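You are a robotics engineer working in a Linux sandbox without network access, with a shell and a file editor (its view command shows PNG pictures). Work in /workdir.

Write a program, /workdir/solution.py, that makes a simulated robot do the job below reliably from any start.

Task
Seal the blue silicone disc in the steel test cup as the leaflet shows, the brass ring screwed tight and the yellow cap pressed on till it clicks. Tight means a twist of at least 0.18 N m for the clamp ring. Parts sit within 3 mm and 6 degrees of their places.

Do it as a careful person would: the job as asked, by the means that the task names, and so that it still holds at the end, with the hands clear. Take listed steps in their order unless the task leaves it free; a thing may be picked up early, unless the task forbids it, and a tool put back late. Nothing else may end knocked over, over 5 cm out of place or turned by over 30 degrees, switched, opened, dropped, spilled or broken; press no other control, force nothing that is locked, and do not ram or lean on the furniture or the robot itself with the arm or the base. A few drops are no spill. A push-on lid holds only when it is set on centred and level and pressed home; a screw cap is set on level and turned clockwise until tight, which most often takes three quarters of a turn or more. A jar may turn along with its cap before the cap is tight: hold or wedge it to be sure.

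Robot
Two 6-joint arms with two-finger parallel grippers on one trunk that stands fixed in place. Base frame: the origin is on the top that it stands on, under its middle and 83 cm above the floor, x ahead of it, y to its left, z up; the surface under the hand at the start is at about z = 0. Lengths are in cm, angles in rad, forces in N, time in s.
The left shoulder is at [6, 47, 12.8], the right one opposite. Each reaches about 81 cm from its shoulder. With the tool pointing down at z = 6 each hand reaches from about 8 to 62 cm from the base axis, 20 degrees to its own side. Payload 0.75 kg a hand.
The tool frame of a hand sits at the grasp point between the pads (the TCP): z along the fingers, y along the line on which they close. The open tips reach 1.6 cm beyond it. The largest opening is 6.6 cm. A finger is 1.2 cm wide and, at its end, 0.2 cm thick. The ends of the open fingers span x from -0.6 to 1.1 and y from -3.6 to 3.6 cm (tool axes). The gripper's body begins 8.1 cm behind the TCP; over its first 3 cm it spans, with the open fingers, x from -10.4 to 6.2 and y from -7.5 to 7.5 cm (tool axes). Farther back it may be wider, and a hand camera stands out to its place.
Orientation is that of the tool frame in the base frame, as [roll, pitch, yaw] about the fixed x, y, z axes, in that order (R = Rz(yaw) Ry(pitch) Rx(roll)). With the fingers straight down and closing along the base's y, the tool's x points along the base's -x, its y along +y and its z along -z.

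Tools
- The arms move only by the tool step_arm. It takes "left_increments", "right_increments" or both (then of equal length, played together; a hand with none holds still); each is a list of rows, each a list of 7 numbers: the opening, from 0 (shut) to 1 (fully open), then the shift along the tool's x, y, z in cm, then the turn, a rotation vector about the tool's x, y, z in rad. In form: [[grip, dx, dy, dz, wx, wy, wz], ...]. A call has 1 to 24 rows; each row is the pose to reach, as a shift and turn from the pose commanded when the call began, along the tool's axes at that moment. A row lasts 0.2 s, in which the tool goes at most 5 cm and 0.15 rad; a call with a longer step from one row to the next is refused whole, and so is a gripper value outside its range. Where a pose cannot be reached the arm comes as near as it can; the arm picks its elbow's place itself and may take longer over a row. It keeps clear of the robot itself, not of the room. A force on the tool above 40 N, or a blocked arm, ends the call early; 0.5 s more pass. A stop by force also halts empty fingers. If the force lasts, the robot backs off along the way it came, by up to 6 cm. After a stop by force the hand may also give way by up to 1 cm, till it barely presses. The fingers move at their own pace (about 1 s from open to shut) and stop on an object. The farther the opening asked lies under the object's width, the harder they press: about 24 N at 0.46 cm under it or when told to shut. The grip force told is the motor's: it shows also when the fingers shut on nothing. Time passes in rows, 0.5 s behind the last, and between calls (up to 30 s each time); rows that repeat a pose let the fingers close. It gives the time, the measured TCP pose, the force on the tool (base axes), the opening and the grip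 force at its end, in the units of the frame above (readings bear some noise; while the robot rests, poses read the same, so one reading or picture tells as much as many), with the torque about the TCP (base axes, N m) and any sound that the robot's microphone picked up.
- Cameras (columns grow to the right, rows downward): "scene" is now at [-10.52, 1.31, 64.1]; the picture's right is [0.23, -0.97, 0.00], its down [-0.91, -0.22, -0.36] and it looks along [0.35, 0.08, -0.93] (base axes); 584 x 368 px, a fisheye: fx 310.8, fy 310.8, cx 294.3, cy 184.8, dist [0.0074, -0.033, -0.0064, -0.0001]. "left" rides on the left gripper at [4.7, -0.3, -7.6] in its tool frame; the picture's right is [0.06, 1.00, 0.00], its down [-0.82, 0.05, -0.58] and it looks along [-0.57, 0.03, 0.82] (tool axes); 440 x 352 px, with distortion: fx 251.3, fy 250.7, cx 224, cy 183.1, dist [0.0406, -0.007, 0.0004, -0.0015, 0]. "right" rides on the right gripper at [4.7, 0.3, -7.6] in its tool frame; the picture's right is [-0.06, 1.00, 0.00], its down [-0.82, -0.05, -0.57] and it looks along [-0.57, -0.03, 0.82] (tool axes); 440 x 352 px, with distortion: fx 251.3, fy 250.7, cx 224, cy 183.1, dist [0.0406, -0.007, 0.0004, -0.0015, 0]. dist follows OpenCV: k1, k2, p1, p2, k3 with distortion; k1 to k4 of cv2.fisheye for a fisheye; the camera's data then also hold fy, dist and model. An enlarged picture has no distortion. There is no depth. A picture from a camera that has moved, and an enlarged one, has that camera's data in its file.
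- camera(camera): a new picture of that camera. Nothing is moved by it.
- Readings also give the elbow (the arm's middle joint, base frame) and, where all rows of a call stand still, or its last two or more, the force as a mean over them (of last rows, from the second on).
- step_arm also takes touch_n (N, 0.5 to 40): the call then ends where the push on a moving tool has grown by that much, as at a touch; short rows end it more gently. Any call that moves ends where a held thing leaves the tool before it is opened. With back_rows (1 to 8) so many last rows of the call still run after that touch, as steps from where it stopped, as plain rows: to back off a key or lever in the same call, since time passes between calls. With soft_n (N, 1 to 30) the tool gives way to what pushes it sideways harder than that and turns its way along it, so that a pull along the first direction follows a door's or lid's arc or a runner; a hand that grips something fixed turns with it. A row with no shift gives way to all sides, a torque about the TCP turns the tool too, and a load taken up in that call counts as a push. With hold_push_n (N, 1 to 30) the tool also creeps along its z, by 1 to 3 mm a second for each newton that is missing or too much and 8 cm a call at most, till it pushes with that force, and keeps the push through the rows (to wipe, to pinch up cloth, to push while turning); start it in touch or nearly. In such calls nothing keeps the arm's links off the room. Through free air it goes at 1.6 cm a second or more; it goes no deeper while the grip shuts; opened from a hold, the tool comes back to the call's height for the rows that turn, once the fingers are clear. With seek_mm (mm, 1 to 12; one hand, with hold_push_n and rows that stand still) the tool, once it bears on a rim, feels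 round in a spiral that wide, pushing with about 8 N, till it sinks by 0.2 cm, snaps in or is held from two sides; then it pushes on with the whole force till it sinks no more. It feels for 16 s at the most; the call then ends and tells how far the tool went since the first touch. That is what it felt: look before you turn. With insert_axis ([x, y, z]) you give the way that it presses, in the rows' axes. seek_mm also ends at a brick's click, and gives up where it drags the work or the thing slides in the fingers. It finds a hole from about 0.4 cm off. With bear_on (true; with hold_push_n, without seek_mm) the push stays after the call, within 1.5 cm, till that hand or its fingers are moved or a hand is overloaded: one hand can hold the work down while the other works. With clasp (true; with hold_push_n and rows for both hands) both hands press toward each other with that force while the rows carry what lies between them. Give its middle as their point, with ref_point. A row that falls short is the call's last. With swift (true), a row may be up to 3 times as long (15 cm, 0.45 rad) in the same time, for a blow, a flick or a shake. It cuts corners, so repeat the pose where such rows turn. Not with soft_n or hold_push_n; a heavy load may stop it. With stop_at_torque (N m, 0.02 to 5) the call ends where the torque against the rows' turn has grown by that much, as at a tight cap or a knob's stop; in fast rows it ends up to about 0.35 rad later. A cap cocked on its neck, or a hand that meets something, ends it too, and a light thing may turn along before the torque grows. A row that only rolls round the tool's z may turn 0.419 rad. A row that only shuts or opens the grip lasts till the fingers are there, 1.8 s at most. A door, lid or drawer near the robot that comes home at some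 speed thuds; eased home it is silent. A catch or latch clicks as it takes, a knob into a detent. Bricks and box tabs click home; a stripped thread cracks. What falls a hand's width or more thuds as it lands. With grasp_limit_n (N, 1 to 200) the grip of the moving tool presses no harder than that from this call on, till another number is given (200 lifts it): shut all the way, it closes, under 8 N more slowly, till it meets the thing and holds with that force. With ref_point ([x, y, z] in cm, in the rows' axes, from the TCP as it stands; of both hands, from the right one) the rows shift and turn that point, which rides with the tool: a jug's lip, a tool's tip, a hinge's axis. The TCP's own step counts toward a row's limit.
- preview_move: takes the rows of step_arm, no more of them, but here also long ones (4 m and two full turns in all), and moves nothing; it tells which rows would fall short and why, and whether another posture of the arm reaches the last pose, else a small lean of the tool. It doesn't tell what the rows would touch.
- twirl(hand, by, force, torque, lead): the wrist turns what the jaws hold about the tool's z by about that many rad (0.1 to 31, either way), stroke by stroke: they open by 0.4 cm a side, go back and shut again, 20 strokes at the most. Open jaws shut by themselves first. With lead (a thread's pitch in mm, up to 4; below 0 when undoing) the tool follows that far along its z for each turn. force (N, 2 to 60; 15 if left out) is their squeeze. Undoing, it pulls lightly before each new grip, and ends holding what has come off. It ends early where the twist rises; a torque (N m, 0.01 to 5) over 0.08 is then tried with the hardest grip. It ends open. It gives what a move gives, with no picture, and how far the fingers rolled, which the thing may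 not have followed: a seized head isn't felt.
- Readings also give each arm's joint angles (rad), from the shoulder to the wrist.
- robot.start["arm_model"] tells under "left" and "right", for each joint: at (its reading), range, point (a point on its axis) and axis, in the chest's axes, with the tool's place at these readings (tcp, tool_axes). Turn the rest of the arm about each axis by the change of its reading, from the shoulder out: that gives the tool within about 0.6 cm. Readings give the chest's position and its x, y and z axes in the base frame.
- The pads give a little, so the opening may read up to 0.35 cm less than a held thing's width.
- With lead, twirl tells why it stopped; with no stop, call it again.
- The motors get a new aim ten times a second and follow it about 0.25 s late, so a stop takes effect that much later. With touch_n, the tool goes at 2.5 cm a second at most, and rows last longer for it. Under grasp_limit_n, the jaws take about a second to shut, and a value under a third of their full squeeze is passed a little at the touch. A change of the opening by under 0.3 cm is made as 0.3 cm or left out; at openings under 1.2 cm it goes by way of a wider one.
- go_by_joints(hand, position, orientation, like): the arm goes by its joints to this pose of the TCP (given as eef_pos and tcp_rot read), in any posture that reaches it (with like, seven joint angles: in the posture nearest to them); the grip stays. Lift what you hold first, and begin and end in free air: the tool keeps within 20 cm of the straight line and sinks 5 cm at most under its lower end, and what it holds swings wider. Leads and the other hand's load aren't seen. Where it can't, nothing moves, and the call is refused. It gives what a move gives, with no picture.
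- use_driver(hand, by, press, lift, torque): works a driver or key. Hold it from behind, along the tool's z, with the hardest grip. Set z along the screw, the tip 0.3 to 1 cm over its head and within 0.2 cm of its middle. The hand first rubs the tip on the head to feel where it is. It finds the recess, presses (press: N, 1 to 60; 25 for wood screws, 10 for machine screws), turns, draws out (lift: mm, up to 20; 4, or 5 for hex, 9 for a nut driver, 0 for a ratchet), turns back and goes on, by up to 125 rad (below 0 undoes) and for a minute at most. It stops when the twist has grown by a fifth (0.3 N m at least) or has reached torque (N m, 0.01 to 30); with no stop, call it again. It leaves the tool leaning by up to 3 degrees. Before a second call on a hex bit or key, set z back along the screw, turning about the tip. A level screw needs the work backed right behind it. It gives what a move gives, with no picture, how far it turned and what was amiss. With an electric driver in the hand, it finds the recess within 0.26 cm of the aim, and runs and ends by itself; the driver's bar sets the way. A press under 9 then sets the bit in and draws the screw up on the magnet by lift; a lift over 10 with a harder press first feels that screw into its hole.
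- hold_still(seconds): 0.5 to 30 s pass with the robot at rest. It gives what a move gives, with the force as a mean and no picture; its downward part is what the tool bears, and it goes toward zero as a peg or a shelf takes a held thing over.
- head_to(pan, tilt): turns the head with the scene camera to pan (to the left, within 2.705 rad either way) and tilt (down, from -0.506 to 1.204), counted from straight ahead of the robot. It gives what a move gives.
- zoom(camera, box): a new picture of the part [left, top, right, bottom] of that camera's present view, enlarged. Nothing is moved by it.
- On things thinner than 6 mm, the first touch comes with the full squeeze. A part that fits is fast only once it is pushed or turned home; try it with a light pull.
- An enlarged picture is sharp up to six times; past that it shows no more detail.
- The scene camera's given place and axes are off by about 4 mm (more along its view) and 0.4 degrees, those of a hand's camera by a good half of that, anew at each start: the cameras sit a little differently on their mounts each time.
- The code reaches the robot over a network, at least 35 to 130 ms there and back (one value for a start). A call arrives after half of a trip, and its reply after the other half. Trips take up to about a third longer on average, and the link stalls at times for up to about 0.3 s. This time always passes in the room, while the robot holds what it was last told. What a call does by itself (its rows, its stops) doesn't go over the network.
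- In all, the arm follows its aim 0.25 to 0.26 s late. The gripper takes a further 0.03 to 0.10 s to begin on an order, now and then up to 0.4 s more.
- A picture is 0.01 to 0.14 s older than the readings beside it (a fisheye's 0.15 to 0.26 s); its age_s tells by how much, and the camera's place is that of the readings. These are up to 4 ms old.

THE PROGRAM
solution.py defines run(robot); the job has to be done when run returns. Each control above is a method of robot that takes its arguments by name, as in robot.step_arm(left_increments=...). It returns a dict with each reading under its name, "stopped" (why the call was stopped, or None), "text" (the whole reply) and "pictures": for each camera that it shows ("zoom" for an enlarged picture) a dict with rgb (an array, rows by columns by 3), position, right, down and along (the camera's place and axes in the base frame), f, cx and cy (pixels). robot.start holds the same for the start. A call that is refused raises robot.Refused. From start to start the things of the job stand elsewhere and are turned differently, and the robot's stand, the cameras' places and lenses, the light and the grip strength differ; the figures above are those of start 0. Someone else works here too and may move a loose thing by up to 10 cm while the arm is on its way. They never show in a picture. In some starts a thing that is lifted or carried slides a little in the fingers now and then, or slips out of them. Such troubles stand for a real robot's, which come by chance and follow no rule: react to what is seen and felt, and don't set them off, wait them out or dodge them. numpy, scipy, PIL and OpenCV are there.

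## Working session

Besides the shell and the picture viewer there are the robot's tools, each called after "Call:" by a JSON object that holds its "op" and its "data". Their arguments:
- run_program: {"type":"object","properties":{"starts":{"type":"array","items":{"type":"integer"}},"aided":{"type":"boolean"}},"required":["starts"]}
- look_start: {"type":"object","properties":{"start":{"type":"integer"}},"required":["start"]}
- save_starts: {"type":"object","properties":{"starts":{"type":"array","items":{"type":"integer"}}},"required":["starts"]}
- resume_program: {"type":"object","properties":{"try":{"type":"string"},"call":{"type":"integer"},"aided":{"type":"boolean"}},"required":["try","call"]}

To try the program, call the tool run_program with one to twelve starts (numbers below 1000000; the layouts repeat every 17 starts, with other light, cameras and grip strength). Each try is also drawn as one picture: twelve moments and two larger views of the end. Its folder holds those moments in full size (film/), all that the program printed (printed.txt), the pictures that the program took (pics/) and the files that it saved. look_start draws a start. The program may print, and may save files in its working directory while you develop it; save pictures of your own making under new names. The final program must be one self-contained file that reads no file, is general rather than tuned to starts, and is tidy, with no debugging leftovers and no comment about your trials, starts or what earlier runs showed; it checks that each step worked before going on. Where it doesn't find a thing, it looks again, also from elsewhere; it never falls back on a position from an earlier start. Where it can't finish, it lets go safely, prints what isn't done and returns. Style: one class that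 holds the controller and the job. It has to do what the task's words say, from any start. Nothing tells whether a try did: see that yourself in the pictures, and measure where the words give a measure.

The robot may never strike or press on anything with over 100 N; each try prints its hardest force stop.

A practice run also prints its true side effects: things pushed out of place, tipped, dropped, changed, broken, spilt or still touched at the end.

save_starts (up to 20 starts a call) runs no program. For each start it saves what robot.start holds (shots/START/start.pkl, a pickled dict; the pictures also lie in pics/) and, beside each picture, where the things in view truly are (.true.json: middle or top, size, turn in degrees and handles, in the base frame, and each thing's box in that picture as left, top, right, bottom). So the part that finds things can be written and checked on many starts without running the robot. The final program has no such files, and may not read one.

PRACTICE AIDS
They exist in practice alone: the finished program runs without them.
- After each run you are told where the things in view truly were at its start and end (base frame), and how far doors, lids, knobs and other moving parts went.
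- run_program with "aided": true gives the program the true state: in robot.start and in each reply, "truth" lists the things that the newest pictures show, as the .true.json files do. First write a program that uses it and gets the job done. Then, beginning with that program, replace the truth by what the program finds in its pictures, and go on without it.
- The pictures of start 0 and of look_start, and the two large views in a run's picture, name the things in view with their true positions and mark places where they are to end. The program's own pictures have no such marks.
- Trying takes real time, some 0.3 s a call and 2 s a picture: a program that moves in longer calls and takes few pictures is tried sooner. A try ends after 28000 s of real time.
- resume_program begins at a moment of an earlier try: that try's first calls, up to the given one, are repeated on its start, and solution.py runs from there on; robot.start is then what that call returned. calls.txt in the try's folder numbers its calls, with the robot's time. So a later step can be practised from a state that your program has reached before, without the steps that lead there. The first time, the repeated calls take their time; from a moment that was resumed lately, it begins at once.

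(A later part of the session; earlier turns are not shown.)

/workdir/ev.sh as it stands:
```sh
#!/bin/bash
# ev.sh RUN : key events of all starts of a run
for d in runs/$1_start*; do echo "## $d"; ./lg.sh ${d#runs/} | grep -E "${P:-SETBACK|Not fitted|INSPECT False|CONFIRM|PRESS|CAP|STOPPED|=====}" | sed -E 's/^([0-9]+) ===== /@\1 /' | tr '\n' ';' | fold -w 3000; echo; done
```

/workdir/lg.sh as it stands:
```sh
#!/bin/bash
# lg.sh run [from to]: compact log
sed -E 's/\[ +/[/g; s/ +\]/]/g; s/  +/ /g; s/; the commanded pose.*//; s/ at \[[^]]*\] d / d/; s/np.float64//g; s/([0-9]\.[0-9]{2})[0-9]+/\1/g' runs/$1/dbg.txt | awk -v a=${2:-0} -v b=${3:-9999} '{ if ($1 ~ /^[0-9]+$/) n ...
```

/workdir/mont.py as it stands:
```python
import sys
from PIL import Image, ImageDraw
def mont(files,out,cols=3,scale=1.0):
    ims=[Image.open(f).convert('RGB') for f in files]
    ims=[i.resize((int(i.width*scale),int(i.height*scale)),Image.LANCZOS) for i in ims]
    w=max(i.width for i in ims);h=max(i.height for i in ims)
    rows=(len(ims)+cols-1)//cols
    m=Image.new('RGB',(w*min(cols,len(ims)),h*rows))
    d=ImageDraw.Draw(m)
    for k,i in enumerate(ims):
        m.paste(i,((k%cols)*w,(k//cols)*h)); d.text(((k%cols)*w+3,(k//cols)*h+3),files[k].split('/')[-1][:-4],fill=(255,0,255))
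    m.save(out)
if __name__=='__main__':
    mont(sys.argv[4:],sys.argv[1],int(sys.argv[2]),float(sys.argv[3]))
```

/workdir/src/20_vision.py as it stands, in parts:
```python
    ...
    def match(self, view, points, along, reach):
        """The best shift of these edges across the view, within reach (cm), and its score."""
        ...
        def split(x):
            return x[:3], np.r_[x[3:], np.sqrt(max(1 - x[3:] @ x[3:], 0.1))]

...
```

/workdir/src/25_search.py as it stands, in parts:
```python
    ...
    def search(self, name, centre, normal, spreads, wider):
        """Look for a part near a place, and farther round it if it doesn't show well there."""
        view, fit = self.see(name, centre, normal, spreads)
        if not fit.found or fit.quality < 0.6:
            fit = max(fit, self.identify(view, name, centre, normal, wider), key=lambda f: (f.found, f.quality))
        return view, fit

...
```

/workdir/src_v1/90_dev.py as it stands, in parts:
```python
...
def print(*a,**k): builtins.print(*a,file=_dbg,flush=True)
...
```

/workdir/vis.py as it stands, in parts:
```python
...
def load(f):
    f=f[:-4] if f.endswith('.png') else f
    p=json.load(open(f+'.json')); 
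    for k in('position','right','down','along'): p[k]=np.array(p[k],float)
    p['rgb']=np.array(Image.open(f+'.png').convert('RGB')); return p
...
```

Call:
{"op": "run_program", "data": {"starts": [18,20,21,23,24,22,28,27], "aided": true}}

```text
start 18: the program ran to its end; ended at 508 s after 355 calls; force stops 0; side effects: none; picture: runs/048_start18/film.png
truly, at the start (base frame, cm): test cup middle [22.9, -5.2, 2.2], turned -177.0 degrees; desiccant capsule middle [30.1, 24.3, 1.8], turned -97.0 degrees; flat gasket middle [22.6, 25.2, 1.7], turned -97.0 degrees; silicone disc middle [21.6, 17.3, 1.7], turned -97.0 degrees; flat gasket middle [29.1, 16.4, 1.7], turned -97.0 degrees; slip ring middle [21.5, -15.6, 2.0], turned -97.0 degrees; clamp ring middle [27.8, -20.3, 2.0], turned -98.0 degrees; dust cap middle [14.8, -29.0, 1.0], turned -149.0 degrees; parts board middle [24.0, -19.9, 0.9], turned -97.0 degrees; parts board middle [25.1, 20.9, 0.9], turned -97.0 degrees; table sign middle [54.0, 28.0, 5.5], turned -174.0 degrees; sealed button tin middle [23.5, -42.5, 1.7], turned -97.0 degrees; sealed pad case middle [32.2, -42.5, 1.6], turned -86.0 degrees; parts board middle [27.0, -42.5, 0.4], turned -90.0 degrees; leaflet middle [67.3, -6.1, 13.3], turned -102.0 degrees
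truly, at the end (base frame, cm): test cup middle [23.1, -5.2, 2.2], turned 147.0 degrees; desiccant capsule middle [23.1, -5.2, 2.0], turned -142.0 degrees; flat gasket middle [23.1, -5.2, 3.8], turned -137.0 degrees; flat gasket middle [23.1, -5.2, 3.4], turned -134.0 degrees; clamp ring middle [23.1, -5.2, 4.6], turned -143.0 degrees; dust cap middle [23.1, -5.2, 5.6], turned 155.0 degrees; sealed button tin middle [23.5, -42.5, 1.7], turned -97.0 degrees; parts board middle [27.0, -42.5, 0.4], turned -90.0 degrees; sealed pad case middle [32.2, -42.5, 1.6], turned -86.0 degrees; parts board middle [25.1, 20.9, 0.9], turned -97.0 degrees; parts board middle [24.0, -20.0, 0.9], turned -97.0 degrees; rubber strip middle [35.0, 60.0, 1.9], turned 180.0 degrees; parts board middle [35.0, 60.5, 0.8], turned 180.0 degrees; table sign middle [54.0, 28.0, 5.5], turned -174.0 degrees
truly, parts that move: sixth island drawer slides from 0 (shut) to 360 (open) mm: 0 at the start, 0 to 0 on the way, 0 at the end

start 20: the program ran to its end; ended at 639 s after 458 calls; force stops 0; side effects: none; picture: runs/048_start20/film.png
truly, at the start (base frame, cm): test cup middle [11.7, 12.3, 2.2], turned -98.0 degrees; desiccant capsule middle [30.0, 17.7, 1.8], turned -88.0 degrees; flat gasket middle [22.5, 17.5, 1.7], turned -88.0 degrees; silicone disc middle [22.7, 9.5, 1.7], turned -88.0 degrees; flat gasket middle [30.2, 9.7, 1.7], turned -88.0 degrees; slip ring middle [18.0, -15.9, 2.0], turned -100.0 degrees; clamp ring middle [29.6, -29.9, 1.6], turned 29.0 degrees; dust cap middle [10.3, 2.2, 0.6], turned -56.0 degrees; parts board middle [25.6, 13.6, 0.9], turned -88.0 degrees; table sign middle [54.0, 28.0, 5.5], turned -174.0 degrees;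 parts board middle [20.2, -20.4, 0.9], turned -100.0 degrees; wiring chart middle [65.0, 42.7, 17.6], turned 180.0 degrees; sealed button tin middle [23.5, -42.5, 1.7], turned -97.0 degrees; sealed pad case middle [32.2, -42.5, 1.6], turned -86.0 degrees; parts board middle [27.0, -42.5, 0.4], turned -90.0 degrees; rubber strip middle [35.0, 60.0, 1.9], turned 180.0 degrees
truly, at the end (base frame, cm): test cup middle [17.8, -2.6, 2.2], turned 174.0 degrees; desiccant capsule middle [17.7, -2.7, 2.0], turned 179.0 degrees; flat gasket middle [17.8, -2.6, 3.4], turned -167.0 degrees; clamp ring middle [17.8, -2.6, 4.6], turned -54.0 degrees; dust cap middle [17.8, -2.6, 5.6], turned -26.0 degrees; sealed button tin middle [23.5, -42.5, 1.7], turned -97.0 degrees; parts board middle [27.0, -42.5, 0.4], turned -90.0 degrees; sealed pad case middle [32.2, -42.5, 1.6], turned -86.0 degrees; parts board middle [20.2, -20.4, 0.9], turned -100.0 degrees; parts board middle [25.6, 13.5, 0.9], turned -88.0 degrees; rubber strip middle [35.0, 60.0, 1.9], turned 180.0 degrees; parts board middle [35.0, 60.5, 0.8], turned 180.0 degrees; table sign middle [54.0, 28.0, 5.5], turned -174.0 degrees
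truly, parts that move: sixth island drawer slides from 0 (shut) to 360 (open) mm: 0 at the start, 0 to 0 on the way, 0 at the end

start 21: the program ran to its end; ended at 485 s after 329 calls; force stops 0; side effects: none; picture: runs/048_start21/film.png
truly, at the start (base frame, cm): test cup middle [24.9, 4.6, 2.2], turned -5.0 degrees; desiccant capsule middle [28.3, 28.9, 1.8], turned -68.0 degrees; flat gasket middle [21.3, 26.1, 1.7], turned -68.0 degrees; silicone disc middle [24.3, 18.6, 1.7], turned -68.0 degrees; flat gasket middle [31.3, 21.4, 1.7], turned -68.0 degrees; slip ring middle [14.8, -14.3, 2.0], turned -99.0 degrees; clamp ring middle [40.0, -28.8, 1.2], turned 58.0 degrees; dust cap middle [15.0, 2.3, 0.6], turned 91.0 degrees; parts board middle [25.6, 23.5, 0.9], turned -68.0 degrees; table sign middle [54.0, 28.0, 5.5], turned -174.0 degrees; parts board middle [17.2, -18.7, 0.9], turned -99.0 degrees; leaflet middle [67.1, -8.5, 13.3], turned -104.0 degrees; wiring chart middle [65.0, 42.8, 17.6], turned -180.0 degrees; sealed pad case middle [32.2, -42.5, 1.6], turned -86.0 degrees; parts board middle [27.0, -42.5, 0.4], turned -90.0 degrees; sealed button tin middle [23.5, -42.5, 1.7], turned -97.0 degrees
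truly, at the end (base frame, cm): test cup middle [25.0, 4.8, 2.2], turned -37.0 degrees; flat gasket middle [25.1, 4.8, 3.8], turned -101.0 degrees; clamp ring middle [25.0, 4.8, 4.6], turned 21.0 degrees; dust cap middle [25.0, 4.8, 5.6], turned 89.0 degrees; sealed button tin middle [23.5, -42.5, 1.7], turned -97.0 degrees; parts board middle [27.0, -42.5, 0.4], turned -90.0 degrees; sealed pad case middle [32.2, -42.5, 1.6], turned -86.0 degrees; parts board middle [25.6, 23.5, 0.9], turned -68.0 degrees; parts board middle [17.2, -18.7, 0.9], turned -99.0 degrees; rubber strip middle [35.0, 60.0, 1.9], turned -180.0 degrees; parts board middle [35.0, 60.5, 0.8], turned -180.0 degrees; table sign middle [54.0, 28.0, 5.5], turned -174.0 degrees
truly, parts that move: sixth island drawer slides from 0 (shut) to 360 (open) mm: 0 at the start, 0 to 0 on the way, 0 at the end

start 23: the program ran to its end; ended at 563 s after 404 calls; force stops 0; side effects: none; picture: runs/048_start23/film.png
truly, at the start (base frame, cm): test cup middle [21.6, -0.3, 2.2], turned 150.0 degrees; desiccant capsule middle [30.0, 21.3, 1.8], turned -77.0 degrees; flat gasket middle [22.7, 19.6, 1.7], turned -77.0 degrees; silicone disc middle [24.5, 11.9, 1.7], turned -77.0 degrees; flat gasket middle [31.8, 13.6, 1.7], turned -77.0 degrees; slip ring middle [16.7, -14.3, 2.0], turned -90.0 degrees; clamp ring middle [33.3, -25.2, 1.2], turned -86.0 degrees; dust cap middle [13.5, -26.2, 1.4], turned -4.0 degrees; parts board middle [19.7, -18.3, 0.9], turned -90.0 degrees; parts board middle [26.5, 16.4, 0.9], turned -77.0 degrees; table sign middle [54.0, 28.0, 5.5], turned -174.0 degrees; sealed pad case middle [32.2, -42.5, 1.6], turned -86.0 degrees; parts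 board middle [27.0, -42.5, 0.4], turned -90.0 degrees; sealed button tin middle [23.5, -42.5, 1.7], turned -97.0 degrees; leaflet middle [73.7, -2.9, 13.3], turned -97.0 degrees
truly, at the end (base frame, cm): test cup middle [21.1, -0.3, 2.2], turned 123.0 degrees; desiccant capsule middle [21.3, -0.3, 2.0], turned -96.0 degrees; flat gasket middle [21.2, -0.4, 3.8], turned -108.0 degrees; silicone disc middle [21.2, -0.4, 3.6], turned -102.0 degrees; flat gasket middle [21.1, -0.3, 3.4], turned -111.0 degrees; clamp ring middle [21.1, -0.3, 4.6], turned -133.0 degrees; dust cap middle [21.1, -0.3, 5.6], turned -2.0 degrees; sealed button tin middle [23.5, -42.5, 1.7], turned -97.0 degrees; parts board middle [27.0, -42.5, 0.4], turned -90.0 degrees; sealed pad case middle [32.2, -42.5, 1.6], turned -86.0 degrees; parts board middle [19.7, -18.3, 0.9], turned -90.0 degrees; parts board middle [26.5, 16.5, 0.9], turned -77.0 degrees; rubber strip middle [35.0, 60.0, 1.9], turned 180.0 degrees; parts board middle [35.0, 60.5, 0.8], turned 180.0 degrees; table sign middle [54.0, 28.0, 5.5], turned -174.0 degrees
truly, parts that move: sixth island drawer slides from 0 (shut) to 360 (open) mm: 0 at the start, 0 to 0 on the way, 0 at the end

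start 24: the program ran to its end; ended at 604 s after 415 calls; force stops 0; side effects: none; picture: runs/048_start24/film.png
truly, at the start (base frame, cm): test cup middle [24.4, -5.4, 2.2], turned -154.0 degrees; desiccant capsule middle [30.5, 18.8, 1.8], turned -114.0 degrees; flat gasket middle [23.6, 22.0, 1.7], turned -114.0 degrees; silicone disc middle [20.3, 14.7, 1.7], turned -114.0 degrees; flat gasket middle [27.1, 11.6, 1.7], turned -114.0 degrees; slip ring middle [19.8, -17.6, 2.0], turned -90.0 degrees; clamp ring middle [36.7, -20.9, 1.2], turned -99.0 degrees; dust cap middle [11.3, -30.6, 0.6], turned -172.0 degrees; parts board middle [22.8, -21.6, 0.9], turned -90.0 degrees; parts board middle [24.7, 17.1, 0.9], turned -114.0 degrees; sealed pad case middle [32.2, -42.5, 1.6], turned -86.0 degrees; table sign middle [54.0, 28.0, 5.5], turned -174.0 degrees; leaflet middle [65.0, -11.3, 13.3], turned -106.0 degrees; sealed button tin middle [23.5, -42.5, 1.7], turned -97.0 degrees; parts board middle [27.0, -42.5, 0.4], turned -90.0 degrees
truly, at the end (base frame, cm): test cup middle [24.3, -5.3, 2.2], turned 174.0 degrees; desiccant capsule middle [24.5, -5.3, 2.0], turned -145.0 degrees; flat gasket middle [24.3, -5.3, 3.4], turned -147.0 degrees; clamp ring middle [24.3, -5.3, 4.6], turned -134.0 degrees; dust cap middle [24.3, -5.3, 5.6], turned -172.0 degrees; sealed button tin middle [23.5, -42.5, 1.7], turned -97.0 degrees; parts board middle [27.0, -42.5, 0.4], turned -90.0 degrees; sealed pad case middle [32.2, -42.5, 1.6], turned -86.0 degrees; parts board middle [22.8, -21.6, 0.9], turned -90.0 degrees; parts board middle [24.7, 17.1, 0.9], turned -114.0 degrees; rubber strip middle [35.0, 60.0, 1.9], turned 180.0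 degrees; parts board middle [35.0, 60.5, 0.8], turned 180.0 degrees; table sign middle [54.0, 28.0, 5.5], turned -174.0 degrees
truly, parts that move: sixth island drawer slides from 0 (shut) to 360 (open) mm: 0 at the start, 0 to 0 on the way, 0 at the end; seventh island drawer slides from 0 (shut) to 360 (open) mm: 0 at the start, 0 to 0 on the way, 0 at the end

start 22: the program ran to its end; ended at 518 s after 360 calls; force stops 0; side effects: none; picture: runs/048_start22/film.png
truly, at the start (base frame, cm): test cup middle [17.4, 2.8, 2.2], turned -23.0 degrees; desiccant capsule middle [28.4, 25.8, 1.8], turned -78.0 degrees; flat gasket middle [21.1, 24.3, 1.7], turned -78.0 degrees; silicone disc middle [22.8, 16.4, 1.7], turned -78.0 degrees; flat gasket middle [30.1, 18.0, 1.7], turned -78.0 degrees; slip ring middle [22.8, -13.9, 2.0], turned -123.0 degrees; clamp ring middle [29.5, -29.3, 1.6], turned 22.0 degrees; dust cap middle [13.7, -24.9, 1.1], turned 28.0 degrees; parts board middle [24.9, 21.0, 0.9], turned -78.0 degrees; parts board middle [23.1, -18.9, 0.9], turned -123.0 degrees; table sign middle [54.0, 28.0, 5.5], turned -174.0 degrees; wiring chart middle [65.0, 42.7, 17.6], turned 180.0 degrees; sealed pad case middle [32.2, -42.5, 1.6], turned -86.0 degrees; parts board middle [27.0, -42.5, 0.4], turned -90.0 degrees; sealed button tin middle [23.5, -42.5, 1.7], turned -97.0 degrees; rubber strip middle [35.0, 60.0, 1.9], turned 180.0 degrees
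truly, at the end (base frame, cm): test cup middle [17.4, 2.5, 2.2], turned -36.0 degrees; flat gasket middle [17.5, 2.5, 3.4], turned -91.0 degrees; clamp ring middle [17.4, 2.5, 4.6], turned 15.0 degrees; dust cap middle [17.4, 2.5, 5.6], turned -30.0 degrees; sealed button tin middle [23.5, -42.5, 1.7], turned -97.0 degrees; parts board middle [27.0, -42.5, 0.4], turned -90.0 degrees; sealed pad case middle [32.2, -42.5, 1.6], turned -86.0 degrees; parts board middle [24.9, 21.0, 0.9], turned -78.0 degrees; parts board middle [23.1, -18.9, 0.9], turned -123.0 degrees; rubber strip middle [35.0, 60.0, 1.9], turned 180.0 degrees; parts board middle [35.0, 60.5, 0.8], turned 180.0 degrees; table sign middle [54.0, 28.0, 5.5], turned -174.0 degrees
truly, parts that move: sixth island drawer slides from 0 (shut) to 360 (open) mm: 0 at the start, 0 to 0 on the way, 0 at the end

start 28: the program ran to its end; ended at 489 s after 336 calls; force stops 0; side effects: none; picture: runs/048_start28/film.png
truly, at the start (base frame, cm): test cup middle [9.7, 1.7, 2.2], turned 92.0 degrees; desiccant capsule middle [30.8, 11.6, 1.8], turned -109.0 degrees; flat gasket middle [23.7, 14.0, 1.7], turned -109.0 degrees; silicone disc middle [21.1, 6.5, 1.7], turned -109.0 degrees; flat gasket middle [28.2, 4.0, 1.7], turned -109.0 degrees; slip ring middle [21.9, -15.9, 2.0], turned -81.0 degrees; clamp ring middle [36.4, -24.4, 1.6], turned -46.0 degrees; dust cap middle [24.8, -27.2, 1.4], turned -176.0 degrees; parts board middle [25.4, -19.4, 0.9], turned -81.0 degrees; parts board middle [25.2, 9.3, 0.9], turned -109.0 degrees; sealed pad case middle [32.2, -42.5, 1.6], turned -86.0 degrees; parts board middle [27.0, -42.5, 0.4], turned -90.0 degrees; sealed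 button tin middle [23.5, -42.5, 1.7], turned -97.0 degrees; table sign middle [54.0, 28.0, 5.5], turned -174.0 degrees; leaflet middle [69.3, -10.8, 13.3], turned -107.0 degrees
truly, at the end (base frame, cm): test cup middle [18.1, -4.7, 2.2], turned 110.0 degrees; desiccant capsule middle [18.2, -4.7, 2.0], turned -108.0 degrees; flat gasket middle [18.1, -4.7, 3.4], turned -121.0 degrees; clamp ring middle [18.1, -4.7, 4.6], turned -74.0 degrees; dust cap middle [18.1, -4.7, 5.6], turned -176.0 degrees; sealed button tin middle [23.5, -42.5, 1.7], turned -97.0 degrees; parts board middle [27.0, -42.5, 0.4], turned -90.0 degrees; sealed pad case middle [32.2, -42.5, 1.6], turned -86.0 degrees; parts board middle [25.4, -19.4, 0.9], turned -81.0 degrees; parts board middle [25.2, 9.3, 0.9], turned -109.0 degrees; rubber strip middle [35.0, 60.0, 1.9], turned 180.0 degrees; parts board middle [35.0, 60.5, 0.8], turned 180.0 degrees; table sign middle [54.0, 28.0, 5.5], turned -174.0 degrees
truly, parts that move: sixth island drawer slides from 0 (shut) to 360 (open) mm: 0 at the start, 0 to 0 on the way, 0 at the end

start 27: the program ran to its end; ended at 600 s after 569 calls; force stops 0; side effects: none; picture: runs/048_start27/film.png
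truly, at the start (base frame, cm): test cup middle [19.1, -6.9, 2.2], turned 177.0 degrees; desiccant capsule middle [30.9, 22.3, 1.8], turned -103.0 degrees; flat gasket middle [23.6, 24.0, 1.7], turned -103.0 degrees; silicone disc middle [21.8, 16.2, 1.7], turned -103.0 degrees; flat gasket middle [29.1, 14.5, 1.7], turned -103.0 degrees; slip ring middle [22.0, -16.6, 2.0], turned -100.0 degrees; clamp ring middle [34.5, -23.4, 1.6], turned 24.0 degrees; dust cap middle [17.6, 3.1, 0.6], turned -174.0 degrees; parts board middle [24.3, -21.1, 0.9], turned -100.0 degrees; parts board middle [25.6, 19.4, 0.9], turned -103.0 degrees; table sign middle [54.0, 28.0, 5.5], turned -174.0 degrees; sealed pad case middle [32.2, -42.5, 1.6], turned -86.0 degrees; sealed button tin middle [23.5, -42.5, 1.7], turned -97.0 degrees; parts board middle [27.0, -42.5, 0.4], turned -90.0 degrees
truly, at the end (base frame, cm): test cup middle [19.1, -6.9, 2.2], turned 177.0 degrees; desiccant capsule middle [19.1, -6.8, 2.0], turned -96.0 degrees; flat gasket middle [23.2, 25.9, 2.9], turned 171.0 degrees; silicone disc middle [19.1, -6.8, 3.6], turned -101.0 degrees; flat gasket middle [19.1, -6.9, 3.4], turned -108.0 degrees; slip ring middle [22.0, -16.6, 2.0], turned -100.0 degrees; clamp ring middle [34.5, -23.4, 1.6], turned 24.0 degrees; dust cap middle [17.6, 3.1, 0.6], turned -174.0 degrees; sealed button tin middle [23.5, -42.5, 1.7], turned -97.0 degrees; parts board middle [27.0, -42.5, 0.4], turned -90.0 degrees; sealed pad case middle [32.2, -42.5, 1.6], turned -86.0 degrees; parts board middle [24.3, -21.1, 0.9], turned -100.0 degrees; parts board middle [25.6, 19.3, 0.9], turned -103.0 degrees; rubber strip middle [35.0, 60.0, 1.9], turned 180.0 degrees; parts board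 middle [35.0, 60.5, 0.8], turned 180.0 degrees; table sign middle [54.0, 28.0, 5.5], turned -174.0 degrees
truly, parts that move: sixth island drawer slides from 0 (shut) to 360 (open) mm: 0 at the start, 0 to 0 on the way, 0 at the end
```

```bash
cd /workdir; cp -r src src_v2; ./ev.sh 048 | cut -c1-1500
```

```text
## runs/048_start18
@0 capsule;@63 gasket;@108 disc;@135 gasket;169 STOPPED stopped in row 2 (left hand): the held thing left the tool;SETBACK the gasket is not in the fingers;@180 slip ring;@221 clamp ring;303 STOPPED stopped in row 13 (right hand): the torque grew by the amount asked;CONFIRM 0.32 0.09 [-0.4, -3.2, 23.3];CONFIRM 0.26 0.09 [0.5, -2.7, 30.9];@316 cap;337 STOPPED stopped in row 8 (right hand): the held thing left the tool;SETBACK stopped in row 8 (right hand): the held thing left the tool;SETBACK the cap is not in the fingers;CAP [-0.01 0.04 0.53];PRESS [-1.5, -2.4, 10.5] ;PRESS [0.8, 0.8, 17.6] ;PRESS [-1.2, -2.8, 24.5] snap;CAP [0.02 0.02 0.4];
## runs/048_start20
@0 capsule;@69 gasket;@120 disc;@150 gasket;191 STOPPED stopped in row 2 (left hand): the held thing left the tool;@277 slip ring;@313 clamp ring;393 STOPPED stopped in row 16 (right hand): the torque grew by the amount asked;CONFIRM 0.26 0.09 [-1.3, -1.9, 20.5];CONFIRM 0.25 0.09 [-0.5, -0.2, 29.9];CONFIRM 0.24 0.09 [0.6, 0.7, 33.8];@408 cap;CAP [-0.01 -0.02 0.56];PRESS [-1.2, 5.9, 7.5] ;PRESS [0.9, -4.2, 16.4] ;PRESS [0.0, -1.7, 22.7] snap;CAP [0.03 -0.03 0.45];
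## runs/048_start21
@0 capsule;@37 gasket;@76 disc;@112 gasket;@142 slip ring;@179 clamp ring;267 STOPPED stopped in row 13 (right hand): the torque grew by the amount asked;CONFIRM 0.32 0.06 [-1.4, -7.7, 21.4];CONFIRM 0.35 0.06 [2.1, 5.8, 32.5];@280 cap;CAP [-0.05 -0.01 0.55];PRESS [-2.1, 4.4, 8.4] ;PRESS [-0.7, 2.3, 14.9] snap;CAP [-0. 0.02 0.43];
## runs/048_start22
@0 capsule;@39 gasket;@73 disc;@109 gasket;SETBACK the gasket is not in the fingers;@171 slip ring;@207 clamp ring;299 STOPPED stopped in row 11 (right hand): the torque grew by the amount asked;CONFIRM 0.3 0.04 [0.5, -2.3, 24.0];CONFIRM 0.41 0.04 [0.5, -0.1, 31.5];@312 cap;CAP [0.04 0.1 0.59];PRESS [0.3, -3.8, 7.8] ;PRESS [0.6, 0.3, 17.4] ;PRESS [-1.9, -9.0, 21.5] ;PRESS [-0.9, -4.3, 25.5] ;PRESS [-2.7, -10.3, 28.6] snap;CAP [0.05 0.11 0.45];
## runs/048_start23
@0 capsule;@35 gasket;67 STOPPED stopped in row 2 (left hand): the held thing left the tool;SETBACK the gasket is not in the fingers;@103 disc;@149 gasket;@224 slip ring;@256 clamp ring;338 STOPPED stopped in row 14 (right hand): the torque grew by the amount asked;CONFIRM 0.25 0.12 [0.7, 1.2, 26.8];CONFIRM 0.33 0.12 [-0.6, -2.0, 31.2];@351 cap;CAP [0.02 0. 0.54];PRESS [0.5, 0.5, 8.9] ;PRESS [0.3, -0.7, 16.5] ;PRESS [-1.3, -3.9, 20.3] ;PRESS [-0.6, -2.1, 26.3] snap;CAP [-0.01 0.01 0.43];
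## runs/048_start24
@0 capsule;@38 gasket;@69 disc;@97 gasket;156 STOPPED stopped in row 2 (left hand): the held thing left the tool;SETBACK the gasket is not in the fingers;@193 slip ring;SETBACK the cup is not where it was seen;INSPECT False 0.29;@274 clamp ring;357 STOPPED stopped in row 13 (right hand): the torque grew by the amount asked;CONFIRM 0.39 0.09 [1.4, 4.6, 25.3];CONFIRM 0.42 0.09 [-0.3, -1.6, 31.8];@370 cap;CAP [0.02 -0.02 0.55];PRESS [-1.7, -4.9, 7.7] ;PRESS [1.8, 3.8, 16.8] ;PRESS [1.6, 4.3, 23.6] snap;CAP [0.03 -0.01 0.42];
## runs/048_start27
@0 capsule;@40 gasket;66 STOPPED stopped in row 2 (left hand): the held thing left the tool;@109 disc;@144 gasket;SETBACK the gasket is not where it was seen;SETBACK the gasket is nowhere to be seen;SETBACK the gasket is nowhere to be seen;SETBACK the gasket is nowhere to be seen;SETBACK the gasket is nowhere to be seen;SETBACK the gasket is nowhere to be seen;SETBACK the gasket is nowhere to be seen;SETBACK the gasket is nowhere to be seen;SETBACK the gasket is nowhere to be seen;SETBACK the gasket is nowhere to be seen;Not fitted: gasket, slip ring, clamp ring, cap (the gasket is nowhere to be seen).;
## runs/048_start28
@0 capsule;@74 gasket;@107 disc;@134 gasket;@165 slip ring;@204 clamp ring;283 STOPPED stopped in row 11 (right hand): the torque grew by the amount asked;CONFIRM 0.28 0.09 [0.7, 2.1, 23.2];CONFIRM 0.46 0.09 [0.2, -0.1, 29.9];@296 cap;CAP [0.01 -0.04 0.57];PRESS [0.2, 1.4, 8.7] ;PRESS [0.7, 1.6, 16.2] snap;CAP [-0. -0.02 0.46];
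```

```bash
cd /workdir && ./lg.sh 048_start27 144 260 | head -90; ls runs/048_start27/ | tr '\n' ' ' | cut -c1-1500
```

```text
144 187s cup OK q0.86 s1.00 tool [0.05 -0.09 2.08] tilt [0. 0.] d[-0.03 0. 0.02]
144 187s disc OK q0.77 s0.58 tool [0.08 -0.06 2.86] tilt [0.4 0.4] d[-0.03 0.04 -0.08]
INSPECT True 1.05
TRUTH [('test cup', [19.1, -6.9, 2.2], 177.0, 0), ('silicone disc', [19.1, -6.8, 3.6], -101.0, 0)]
144 ===== gasket
144 FIND gasket [24.23 23.94 1.8]
147 193s gasket OK q0.99 s1.00 tool [0.18 -0.19 3.52] tilt [0.2 0.3] d[-0.4 -0.12 0.14]
149 195s gasket OK q0.86 s1.00 tool [-0.11 0. 0.81] tilt [0.3 0.5] d[0.09 0.08 -0.01]
154 201s gasket OK q0.83 s1.00 tool [-0.03 0.01 -0.41] tilt [0.3 0.5] d[0.03 -0.02 0.02]
156 jaws 4.2 200.0 -> 4.19 0.0
158 jaws 4.2 200.0 -> 4.19 0.1
160 jaws 4.1 1.0 -> 4.16 9.3
163 210s gasket OK q0.84 s1.00 tool [0.05 -0. -0.38] tilt [0.3 0.2] d[-0.03 0. -0.]
165 jaws 4.2 200.0 -> 4.16 0.1
167 jaws 4.2 200.0 -> 4.16 0.0
169 jaws 4.1 1.0 -> 4.1 1.4
171 jaws 4.1 1.0 -> 4.13 0.0
173 jaws 4.1 1.0 -> 4.13 0.1
175 jaws 4.1 1.0 -> 4.1 3.9
178 226s gasket OK q0.79 s1.00 tool [-0.04 0.03 -0.45] tilt [0.4 0.1] d[-0.01 -0.03 -0.02]
180 jaws 4.2 200.0 -> 4.22 0.3
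183 feel 0.13
185 jaws 4.2 200.0 -> 4.19 0.1
187 jaws 4.2 200.0 -> 4.22 0.3
190 feel 0.50
192 238s gasket OK q0.77 s0.86 tool [0.01 -0.01 0.04] tilt [0.5 0.2] d[-0. -0.01 -0.48]
197 245s gasket NO q0.34 s1.00 tool [-0.22 0.06 3.71] tilt [0.2 -0.1] d[0.27 0.07 -1.27]
197 245s gasket NO q0.63 s1.00 tool [-0.4 -0.05 4.37] tilt [-1.4 1.2] d[0.46 -0.03 -1.94]
SETBACK the gasket is not where it was seen
SETBACK the gasket is nowhere to be seen
SETBACK the gasket is nowhere to be seen
SETBACK the gasket is nowhere to be seen
SETBACK the gasket is nowhere to be seen
SETBACK the gasket is nowhere to be seen
SETBACK the gasket is nowhere to be seen
SETBACK the gasket is nowhere to be seen
SETBACK the gasket is nowhere to be seen
SETBACK the gasket is nowhere to be seen
Not fitted: gasket, slip ring, clamp ring, cap (the gasket is nowhere to be seen).
calls.txt dbg.txt film film.png idents.pkl log.pkl pics printed.txt solution.py states.pkl v008_cup.jpg v010_cup.jpg v012_caps.jpg v014_caps.jpg v017_caps.jpg v020_caps.jpg v028_caps.jpg v028_cup.jpg v036_caps.jpg v036_cup.jpg v040_caps.jpg v040_cup.jpg v043_gask.jpg v045_gask.jpg v048_gask.jpg v058_gask.jpg v060_gask.jpg v071_gask.jpg v074_gask.jpg v081_gask.jpg v089_cup.jpg v089_gask.jpg v099_cup.jpg v099_gask.jpg v105_cup.jpg v105_gask.jpg v109_cup.jpg v109_gask.jpg v112_disc.jpg v114_disc.jpg v116_disc.jpg v119_disc.jpg v127_cup.jpg v127_disc.jpg v137_cup.jpg v137_disc.jpg v140_cup.jpg v140_disc.jpg v144_cup.jpg v144_disc.jpg v147_gask.jpg v149_gask.jpg v154_gask.jpg v163_gask.jpg v178_gask.jpg v192_gask.jpg v197_gask.jpg 
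```

```bash
cd /workdir && python3 mont.py pics/a.png 3 1 runs/048_start27/v178_gask.jpg runs/048_start27/v192_gask.jpg runs/048_start27/v197_gask.jpg; python3 - <<'E'
import pickle,numpy as np
L=pickle.load(open('runs/048_start27/log.pkl','rb'))
for e in L[186:200]:
    r=e['r']; T=[(t['centre'],t.get('tilt')) for t in r.get('truth') or [] if 'gasket' in t['name']]
    print(e['n'],e['name'],r.get('left_eef_pos'),r.get('left_opening'),r.get('left_finger_force'),T, r.get('heard'))
E
```

```text
186 step_arm [24.16, 24.27, 2.85] 4.8 0.1 [([23.6, 23.9, 1.7], 0), ([19.1, -6.9, 3.4], 0)] None
187 step_arm [24.17, 24.27, 2.86] 4.22 0.3 [([23.6, 23.8, 1.7], 0), ([19.1, -6.9, 3.4], 0)] None
188 step_arm [24.17, 24.27, 2.86] 4.22 0.8 [([23.6, 23.8, 1.7], 0), ([19.1, -6.9, 3.4], 0)] None
189 step_arm [24.17, 24.27, 2.86] 4.22 0.2 [([23.6, 23.8, 1.7], 0), ([19.1, -6.9, 3.4], 0)] None
190 step_arm [24.17, 24.27, 2.86] 4.22 0.5 [([23.6, 23.8, 1.7], 0), ([19.1, -6.9, 3.4], 0)] None
191 step_arm [24.17, 24.32, 3.35] 4.19 0.1 [([23.6, 23.9, 1.7], 0), ([19.1, -6.9, 3.4], 0)] None
192 zoom None None None [([23.6, 23.9, 1.7], 0), ([19.1, -6.9, 3.4], 0)] None
193 step_arm [24.28, 24.19, 2.97] 4.22 0.1 [([24.0, 25.7, 3.3], 90), ([19.1, -6.9, 3.4], 0)] None
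194 step_arm [24.26, 24.14, 3.0] 5.34 0.0 [([23.2, 25.9, 2.9], 89), ([19.1, -6.9, 3.4], 0)] None
195 step_arm [24.24, 24.08, 4.48] 5.34 0.1 [([23.2, 25.9, 2.9], 89), ([19.1, -6.9, 3.4], 0)] None
196 step_arm [24.24, 24.44, 5.73] 5.34 0.1 [([23.2, 25.9, 2.9], 89), ([19.1, -6.9, 3.4], 0)] None
197 zoom None None None [([23.2, 25.9, 2.9], 89), ([19.1, -6.9, 3.4], 0)] None
198 step_arm [24.28, 24.39, 5.8] 6.59 0.0 [([23.2, 25.9, 2.9], 89), ([19.1, -6.9, 3.4], 0)] None
199 step_arm [24.21, 24.46, 7.81] 6.59 0.1 [([23.2, 25.9, 2.9], 89), ([19.1, -6.9, 3.4], 0)] None
```

View /workdir/pics/a.png

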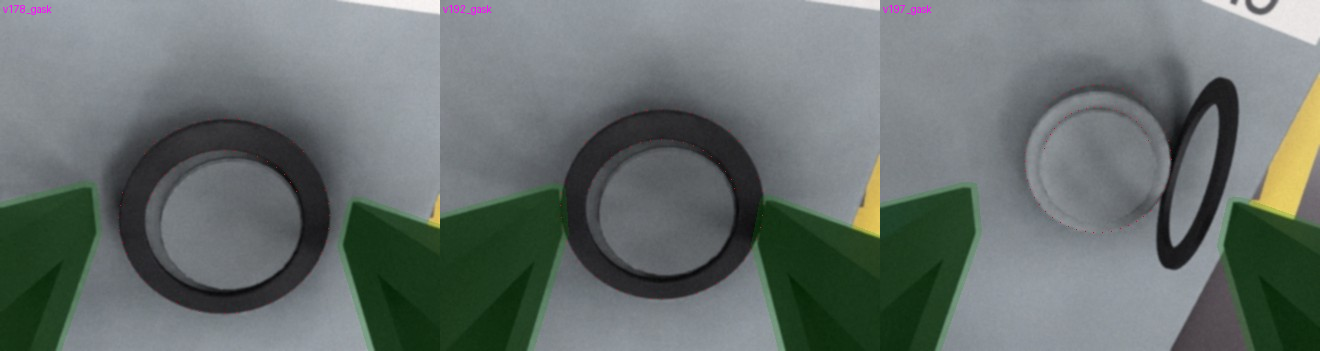

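```bash
cd /workdir && cat > gk.py <<'E'
import pickle,numpy as np,sys,glob,re
# per gasket pick: number of pinch closings, lifts, setbacks
for run in sum([sorted(glob.glob(f'runs/{r}_start*')) for r in sys.argv[1:]],[]):
    txt=open(run+'/dbg.txt').read()
    for sec in re.split(r'\n(?=\d+ ===== )',txt):
        if '===== gasket' in sec.split('\n')[0]:
            out=[]
            for l in sec.split('\n'):
                m=re.match(r'\d+ +jaws (\S+) (\S+) -> (\S+) (\S+)',l)
                if m: out.append(('' if m[1]=='4.2' else 'L' if m[1]=='4.1' else 'W'+m[1]+':')+m[4])
                elif 'feel' in l: out.append('f'+l.split()[-1])
                elif re.search(r'gasket (OK|NO)',l): out.append('|' if 'OK' in l else '?')
                elif 'SETBACK' in l: out.append('<'+l[8:]+'>')
                elif 'STOPPED' in l: out.append('<stop>')
            print(run[5:],sec.split()[0],' '.join(out)[:420].replace('| |','||').replace('| |','||'))
E
python3 gk.py 048; ./lg.sh 048_start18 160 180;  ./lg.sh 048_start22 125 171
```

```text
048_start18 63 ||| 0.1 0.1 L0.6 f1.23 L0.6 f0.43 | f0.40 ||||
048_start18 135 ||| 0.1 0.0 L0.6 f0.70 | f0.93 | <stop> |||| <the gasket is not in the fingers> ||
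048_start20 69 ||| 0.1 0.5 f0.23 0.0 L12.3 || 0.2 f0.37 | f0.60 |||
048_start20 150 ||| 0.3 f0.30 0.2 f0.27 0.0 0.0 L3.0 | 0.1 0.1 <stop> L30.7 || 1.0 f1.30 0.1 0.1 L2.2 | 0.1 0.1 L1.5 L0.1 L0.0 L0.1 L0.0 L0.1 | 0.0 0.1 L1.6 || 0.8 f0.73 | f0.47 |||
048_start21 37 ||| 0.8 f0.87 | f0.73 ||||
048_start21 112 ||| 0.7 f0.83 | f1.07 |||
048_start22 39 ||| 0.6 f0.50 | f0.47 |||
048_start22 109 ||| 0.0 0.0 L2.0 | 0.7 f0.80 | f1.03 ||||||| <the gasket is not in the fingers> ||
048_start23 35 |||| 0.1 0.0 L1.8 || 0.1 0.1 <stop> L30.2 || 1.0 f0.87 | f1.13 || <the gasket is not in the fingers> ||
048_start23 149 ||| 0.0 0.1 L2.1 | 0.0 0.1 L1.7 | 0.3 f0.00 0.1 0.1 L1.3 L30.7 || 0.8 f0.73 | f0.40 |||
048_start24 38 ||| 0.9 f0.70 | f0.47 |||
048_start24 97 ||| 0.1 0.1 L2.0 | 0.1 0.1 L2.2 || 0.0 0.1 L2.4 | 0.0 0.0 L1.9 | 0.1 0.0 <stop> L30.2 || 1.1 f0.97 | f0.83 ||||| <the gasket is not in the fingers> ||
048_start27 40 ||| 0.0 0.1 L1.8 || 0.0 0.1 <stop> L22.5 || 1.0 f0.67 | f0.50 ||||
048_start27 144 ||| 0.0 0.1 L9.3 | 0.1 0.0 L1.4 L0.0 L0.1 L3.9 | 0.3 f0.13 0.1 0.3 f0.50 | ? ? <the gasket is not where it was seen> <the gasket is nowhere to be seen> <the gasket is nowhere to be seen> <the gasket is nowhere to be seen> <the gasket is nowhere to be seen> <the gasket is nowhere to be seen> <the gasket is nowhere to be seen> <the gasket is nowhere to be seen> <the gasket is nowhere to be seen> <the gasket is nowher
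048_start28 74 ||| 0.6 f0.53 | f0.37 |||
048_start28 134 ||| 0.7 f0.93 | f0.77 |||
164 216s gasket OK q0.80 s0.83 tool [0.02 0.01 -0.36] tilt [-1.1 -0.7] d[-0.01 -0. 0.]
164 216s cup OK q0.93 s0.58 tool [0.19 0. 1.25] tilt [-0. 0.] d[0.01 0.01 -0.02]
169 STOPPED stopped in row 2 (left hand): the held thing left the tool
170 223s gasket OK q0.59 s0.85 tool [0.14 -0.08 -0.09] tilt [0.8 -1.4] d[-0.12 -0.09 -0.28]
170 223s gasket OK q0.71 s0.85 tool [0.12 -0.07 -0.01] tilt [-0.5 -1.6] d[-0.1 -0.08 -0.35]
170 223s cup OK q0.90 s0.57 tool [-0.01 -0.03 0.06] tilt [-0. 0.2] d[0.03 -0. -0.02]
172 226s gasket OK q0.71 s0.86 tool [0.24 -0.07 0.01] tilt [-1.1 -1.5] d[-0.12 0. -0.03]
172 226s cup OK q0.95 s0.58 tool [0.12 -0.03 0.06] tilt [0. 0.1] d[-0.03 0.02 0.03]
174 228s gasket OK q0.68 s0.87 tool [0.28 -0.06 0.07] tilt [1.1 -0.4] d[-0.04 0.01 -0.06]
SETBACK the gasket is not in the fingers
178 232s cup OK q0.95 s1.00 tool [-0.08 -0.03 2.32] tilt [0.1 0.1] d[-0.03 -0.05 -0.]
178 232s gasket OK q1.00 s1.00 tool [-0.07 -0.08 2.78] tilt [-0.8 0.1] d[-0.01 -0.04 0.04]
INSPECT True 0.29
180 234s cup OK q0.93 s1.00 tool [0.13 -0.01 2.57] tilt [-0. 0.1] d[0.02 0.01 0.]
180 234s gasket OK q1.00 s1.00 tool [0.14 -0.05 3.03] tilt [-0.9 0.1] d[-0.01 -0.04 0.04]
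INSPECT True 0.29
TRUTH [('test cup', [22.9, -5.2, 2.2], -177.0, 0), ('flat gasket', [22.9, -5.2, 3.8], -100.0, 0), ('flat gasket', [22.9, -5.2, 3.4], -98.0, 0)]
180 ===== slip ring
125 jaws 4.1 1.0 -> 4.15 2.0
130 170s gasket OK q0.85 s1.00 tool [0.03 0.02 -0.46] tilt [-0.2 -0.] d[-0.01 0.04 0.03]
132 jaws 4.2 200.0 -> 4.2 0.7
135 feel 0.80
137 176s gasket OK q0.83 s0.82 tool [0.02 0.02 -0.43] tilt [-0.6 0.8] d[0.03 0.01 -0.04]
140 feel 1.03
145 187s gasket OK q0.75 s0.83 tool [0.03 0.01 -0.45] tilt [-0.5 -0.4] d[-0.02 -0.01 0.02]
145 187s cup OK q0.91 s0.60 tool [0.26 -0.08 1.07] tilt [0. 0.] d[-0.03 0. -0.04]
152 196s gasket OK q0.52 s0.83 tool [0.25 0.03 -0.52] tilt [-2.2 -1.] d[-0.22 0.02 0.07]
152 196s gasket OK q0.66 s0.85 tool [0.61 -0.02 -0.38] tilt [-9.2 -0.8] d[-0.58 -0.03 -0.06]
152 196s cup OK q0.91 s0.43 tool [-0. 0.03 0.13] tilt [-0. 0.1] d[0.02 0.01 -0.01]
154 199s gasket OK q0.59 s0.90 tool [0.76 -0.09 -0.01] tilt [-2.8 1.3] d[-0.15 -0.07 -0.37]
154 199s gasket OK q0.73 s0.90 tool [1.1 -0.14 -0.32] tilt [-11.1 -0.9] d[-0.49 -0.12 -0.06]
154 199s cup OK q0.89 s0.44 tool [0.57 -0.1 0.11] tilt [-0. 0.] d[0.04 -0.03 0.02]
163 211s gasket OK q0.63 s0.95 tool [1.21 -0.21 0.05] tilt [-4.9 1.3] d[-0.1 -0.07 -0.37]
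163 211s cup OK q0.90 s0.59 tool [1.06 -0.23 0.07] tilt [-0.2 0.1] d[-0.02 -0.05 0.01]
165 213s gasket OK q0.65 s0.96 tool [1.37 -0.23 0.07] tilt [-4.7 2.] d[-0.16 -0.02 -0.02]
SETBACK the gasket is not in the fingers
169 217s cup OK q0.94 s1.00 tool [0.03 0.08 2.24] tilt [-0. 0.] d[-0.06 0.09 0.]
169 217s gasket OK q1.00 s1.00 tool [0.11 0.12 2.71] tilt [-1.3 -0.2] d[-0.08 0.03 0.03]
INSPECT True 0.33
171 219s cup OK q0.95 s1.00 tool [-0.01 0. 2.27] tilt [-0. 0.] d[0.05 -0.02 -0.]
171 219s gasket OK q1.00 s1.00 tool [0.07 0.04 2.75] tilt [-1.3 -0.1] d[-0.08 0.03 0.02]
INSPECT True 0.33
TRUTH [('test cup', [17.4, 2.8, 2.2], -23.0, 0), ('flat gasket', [17.4, 2.8, 3.8], -69.0, 0), ('flat gasket', [17.5, 2.8, 3.4], -78.0, 0)]
171 ===== slip ring
```

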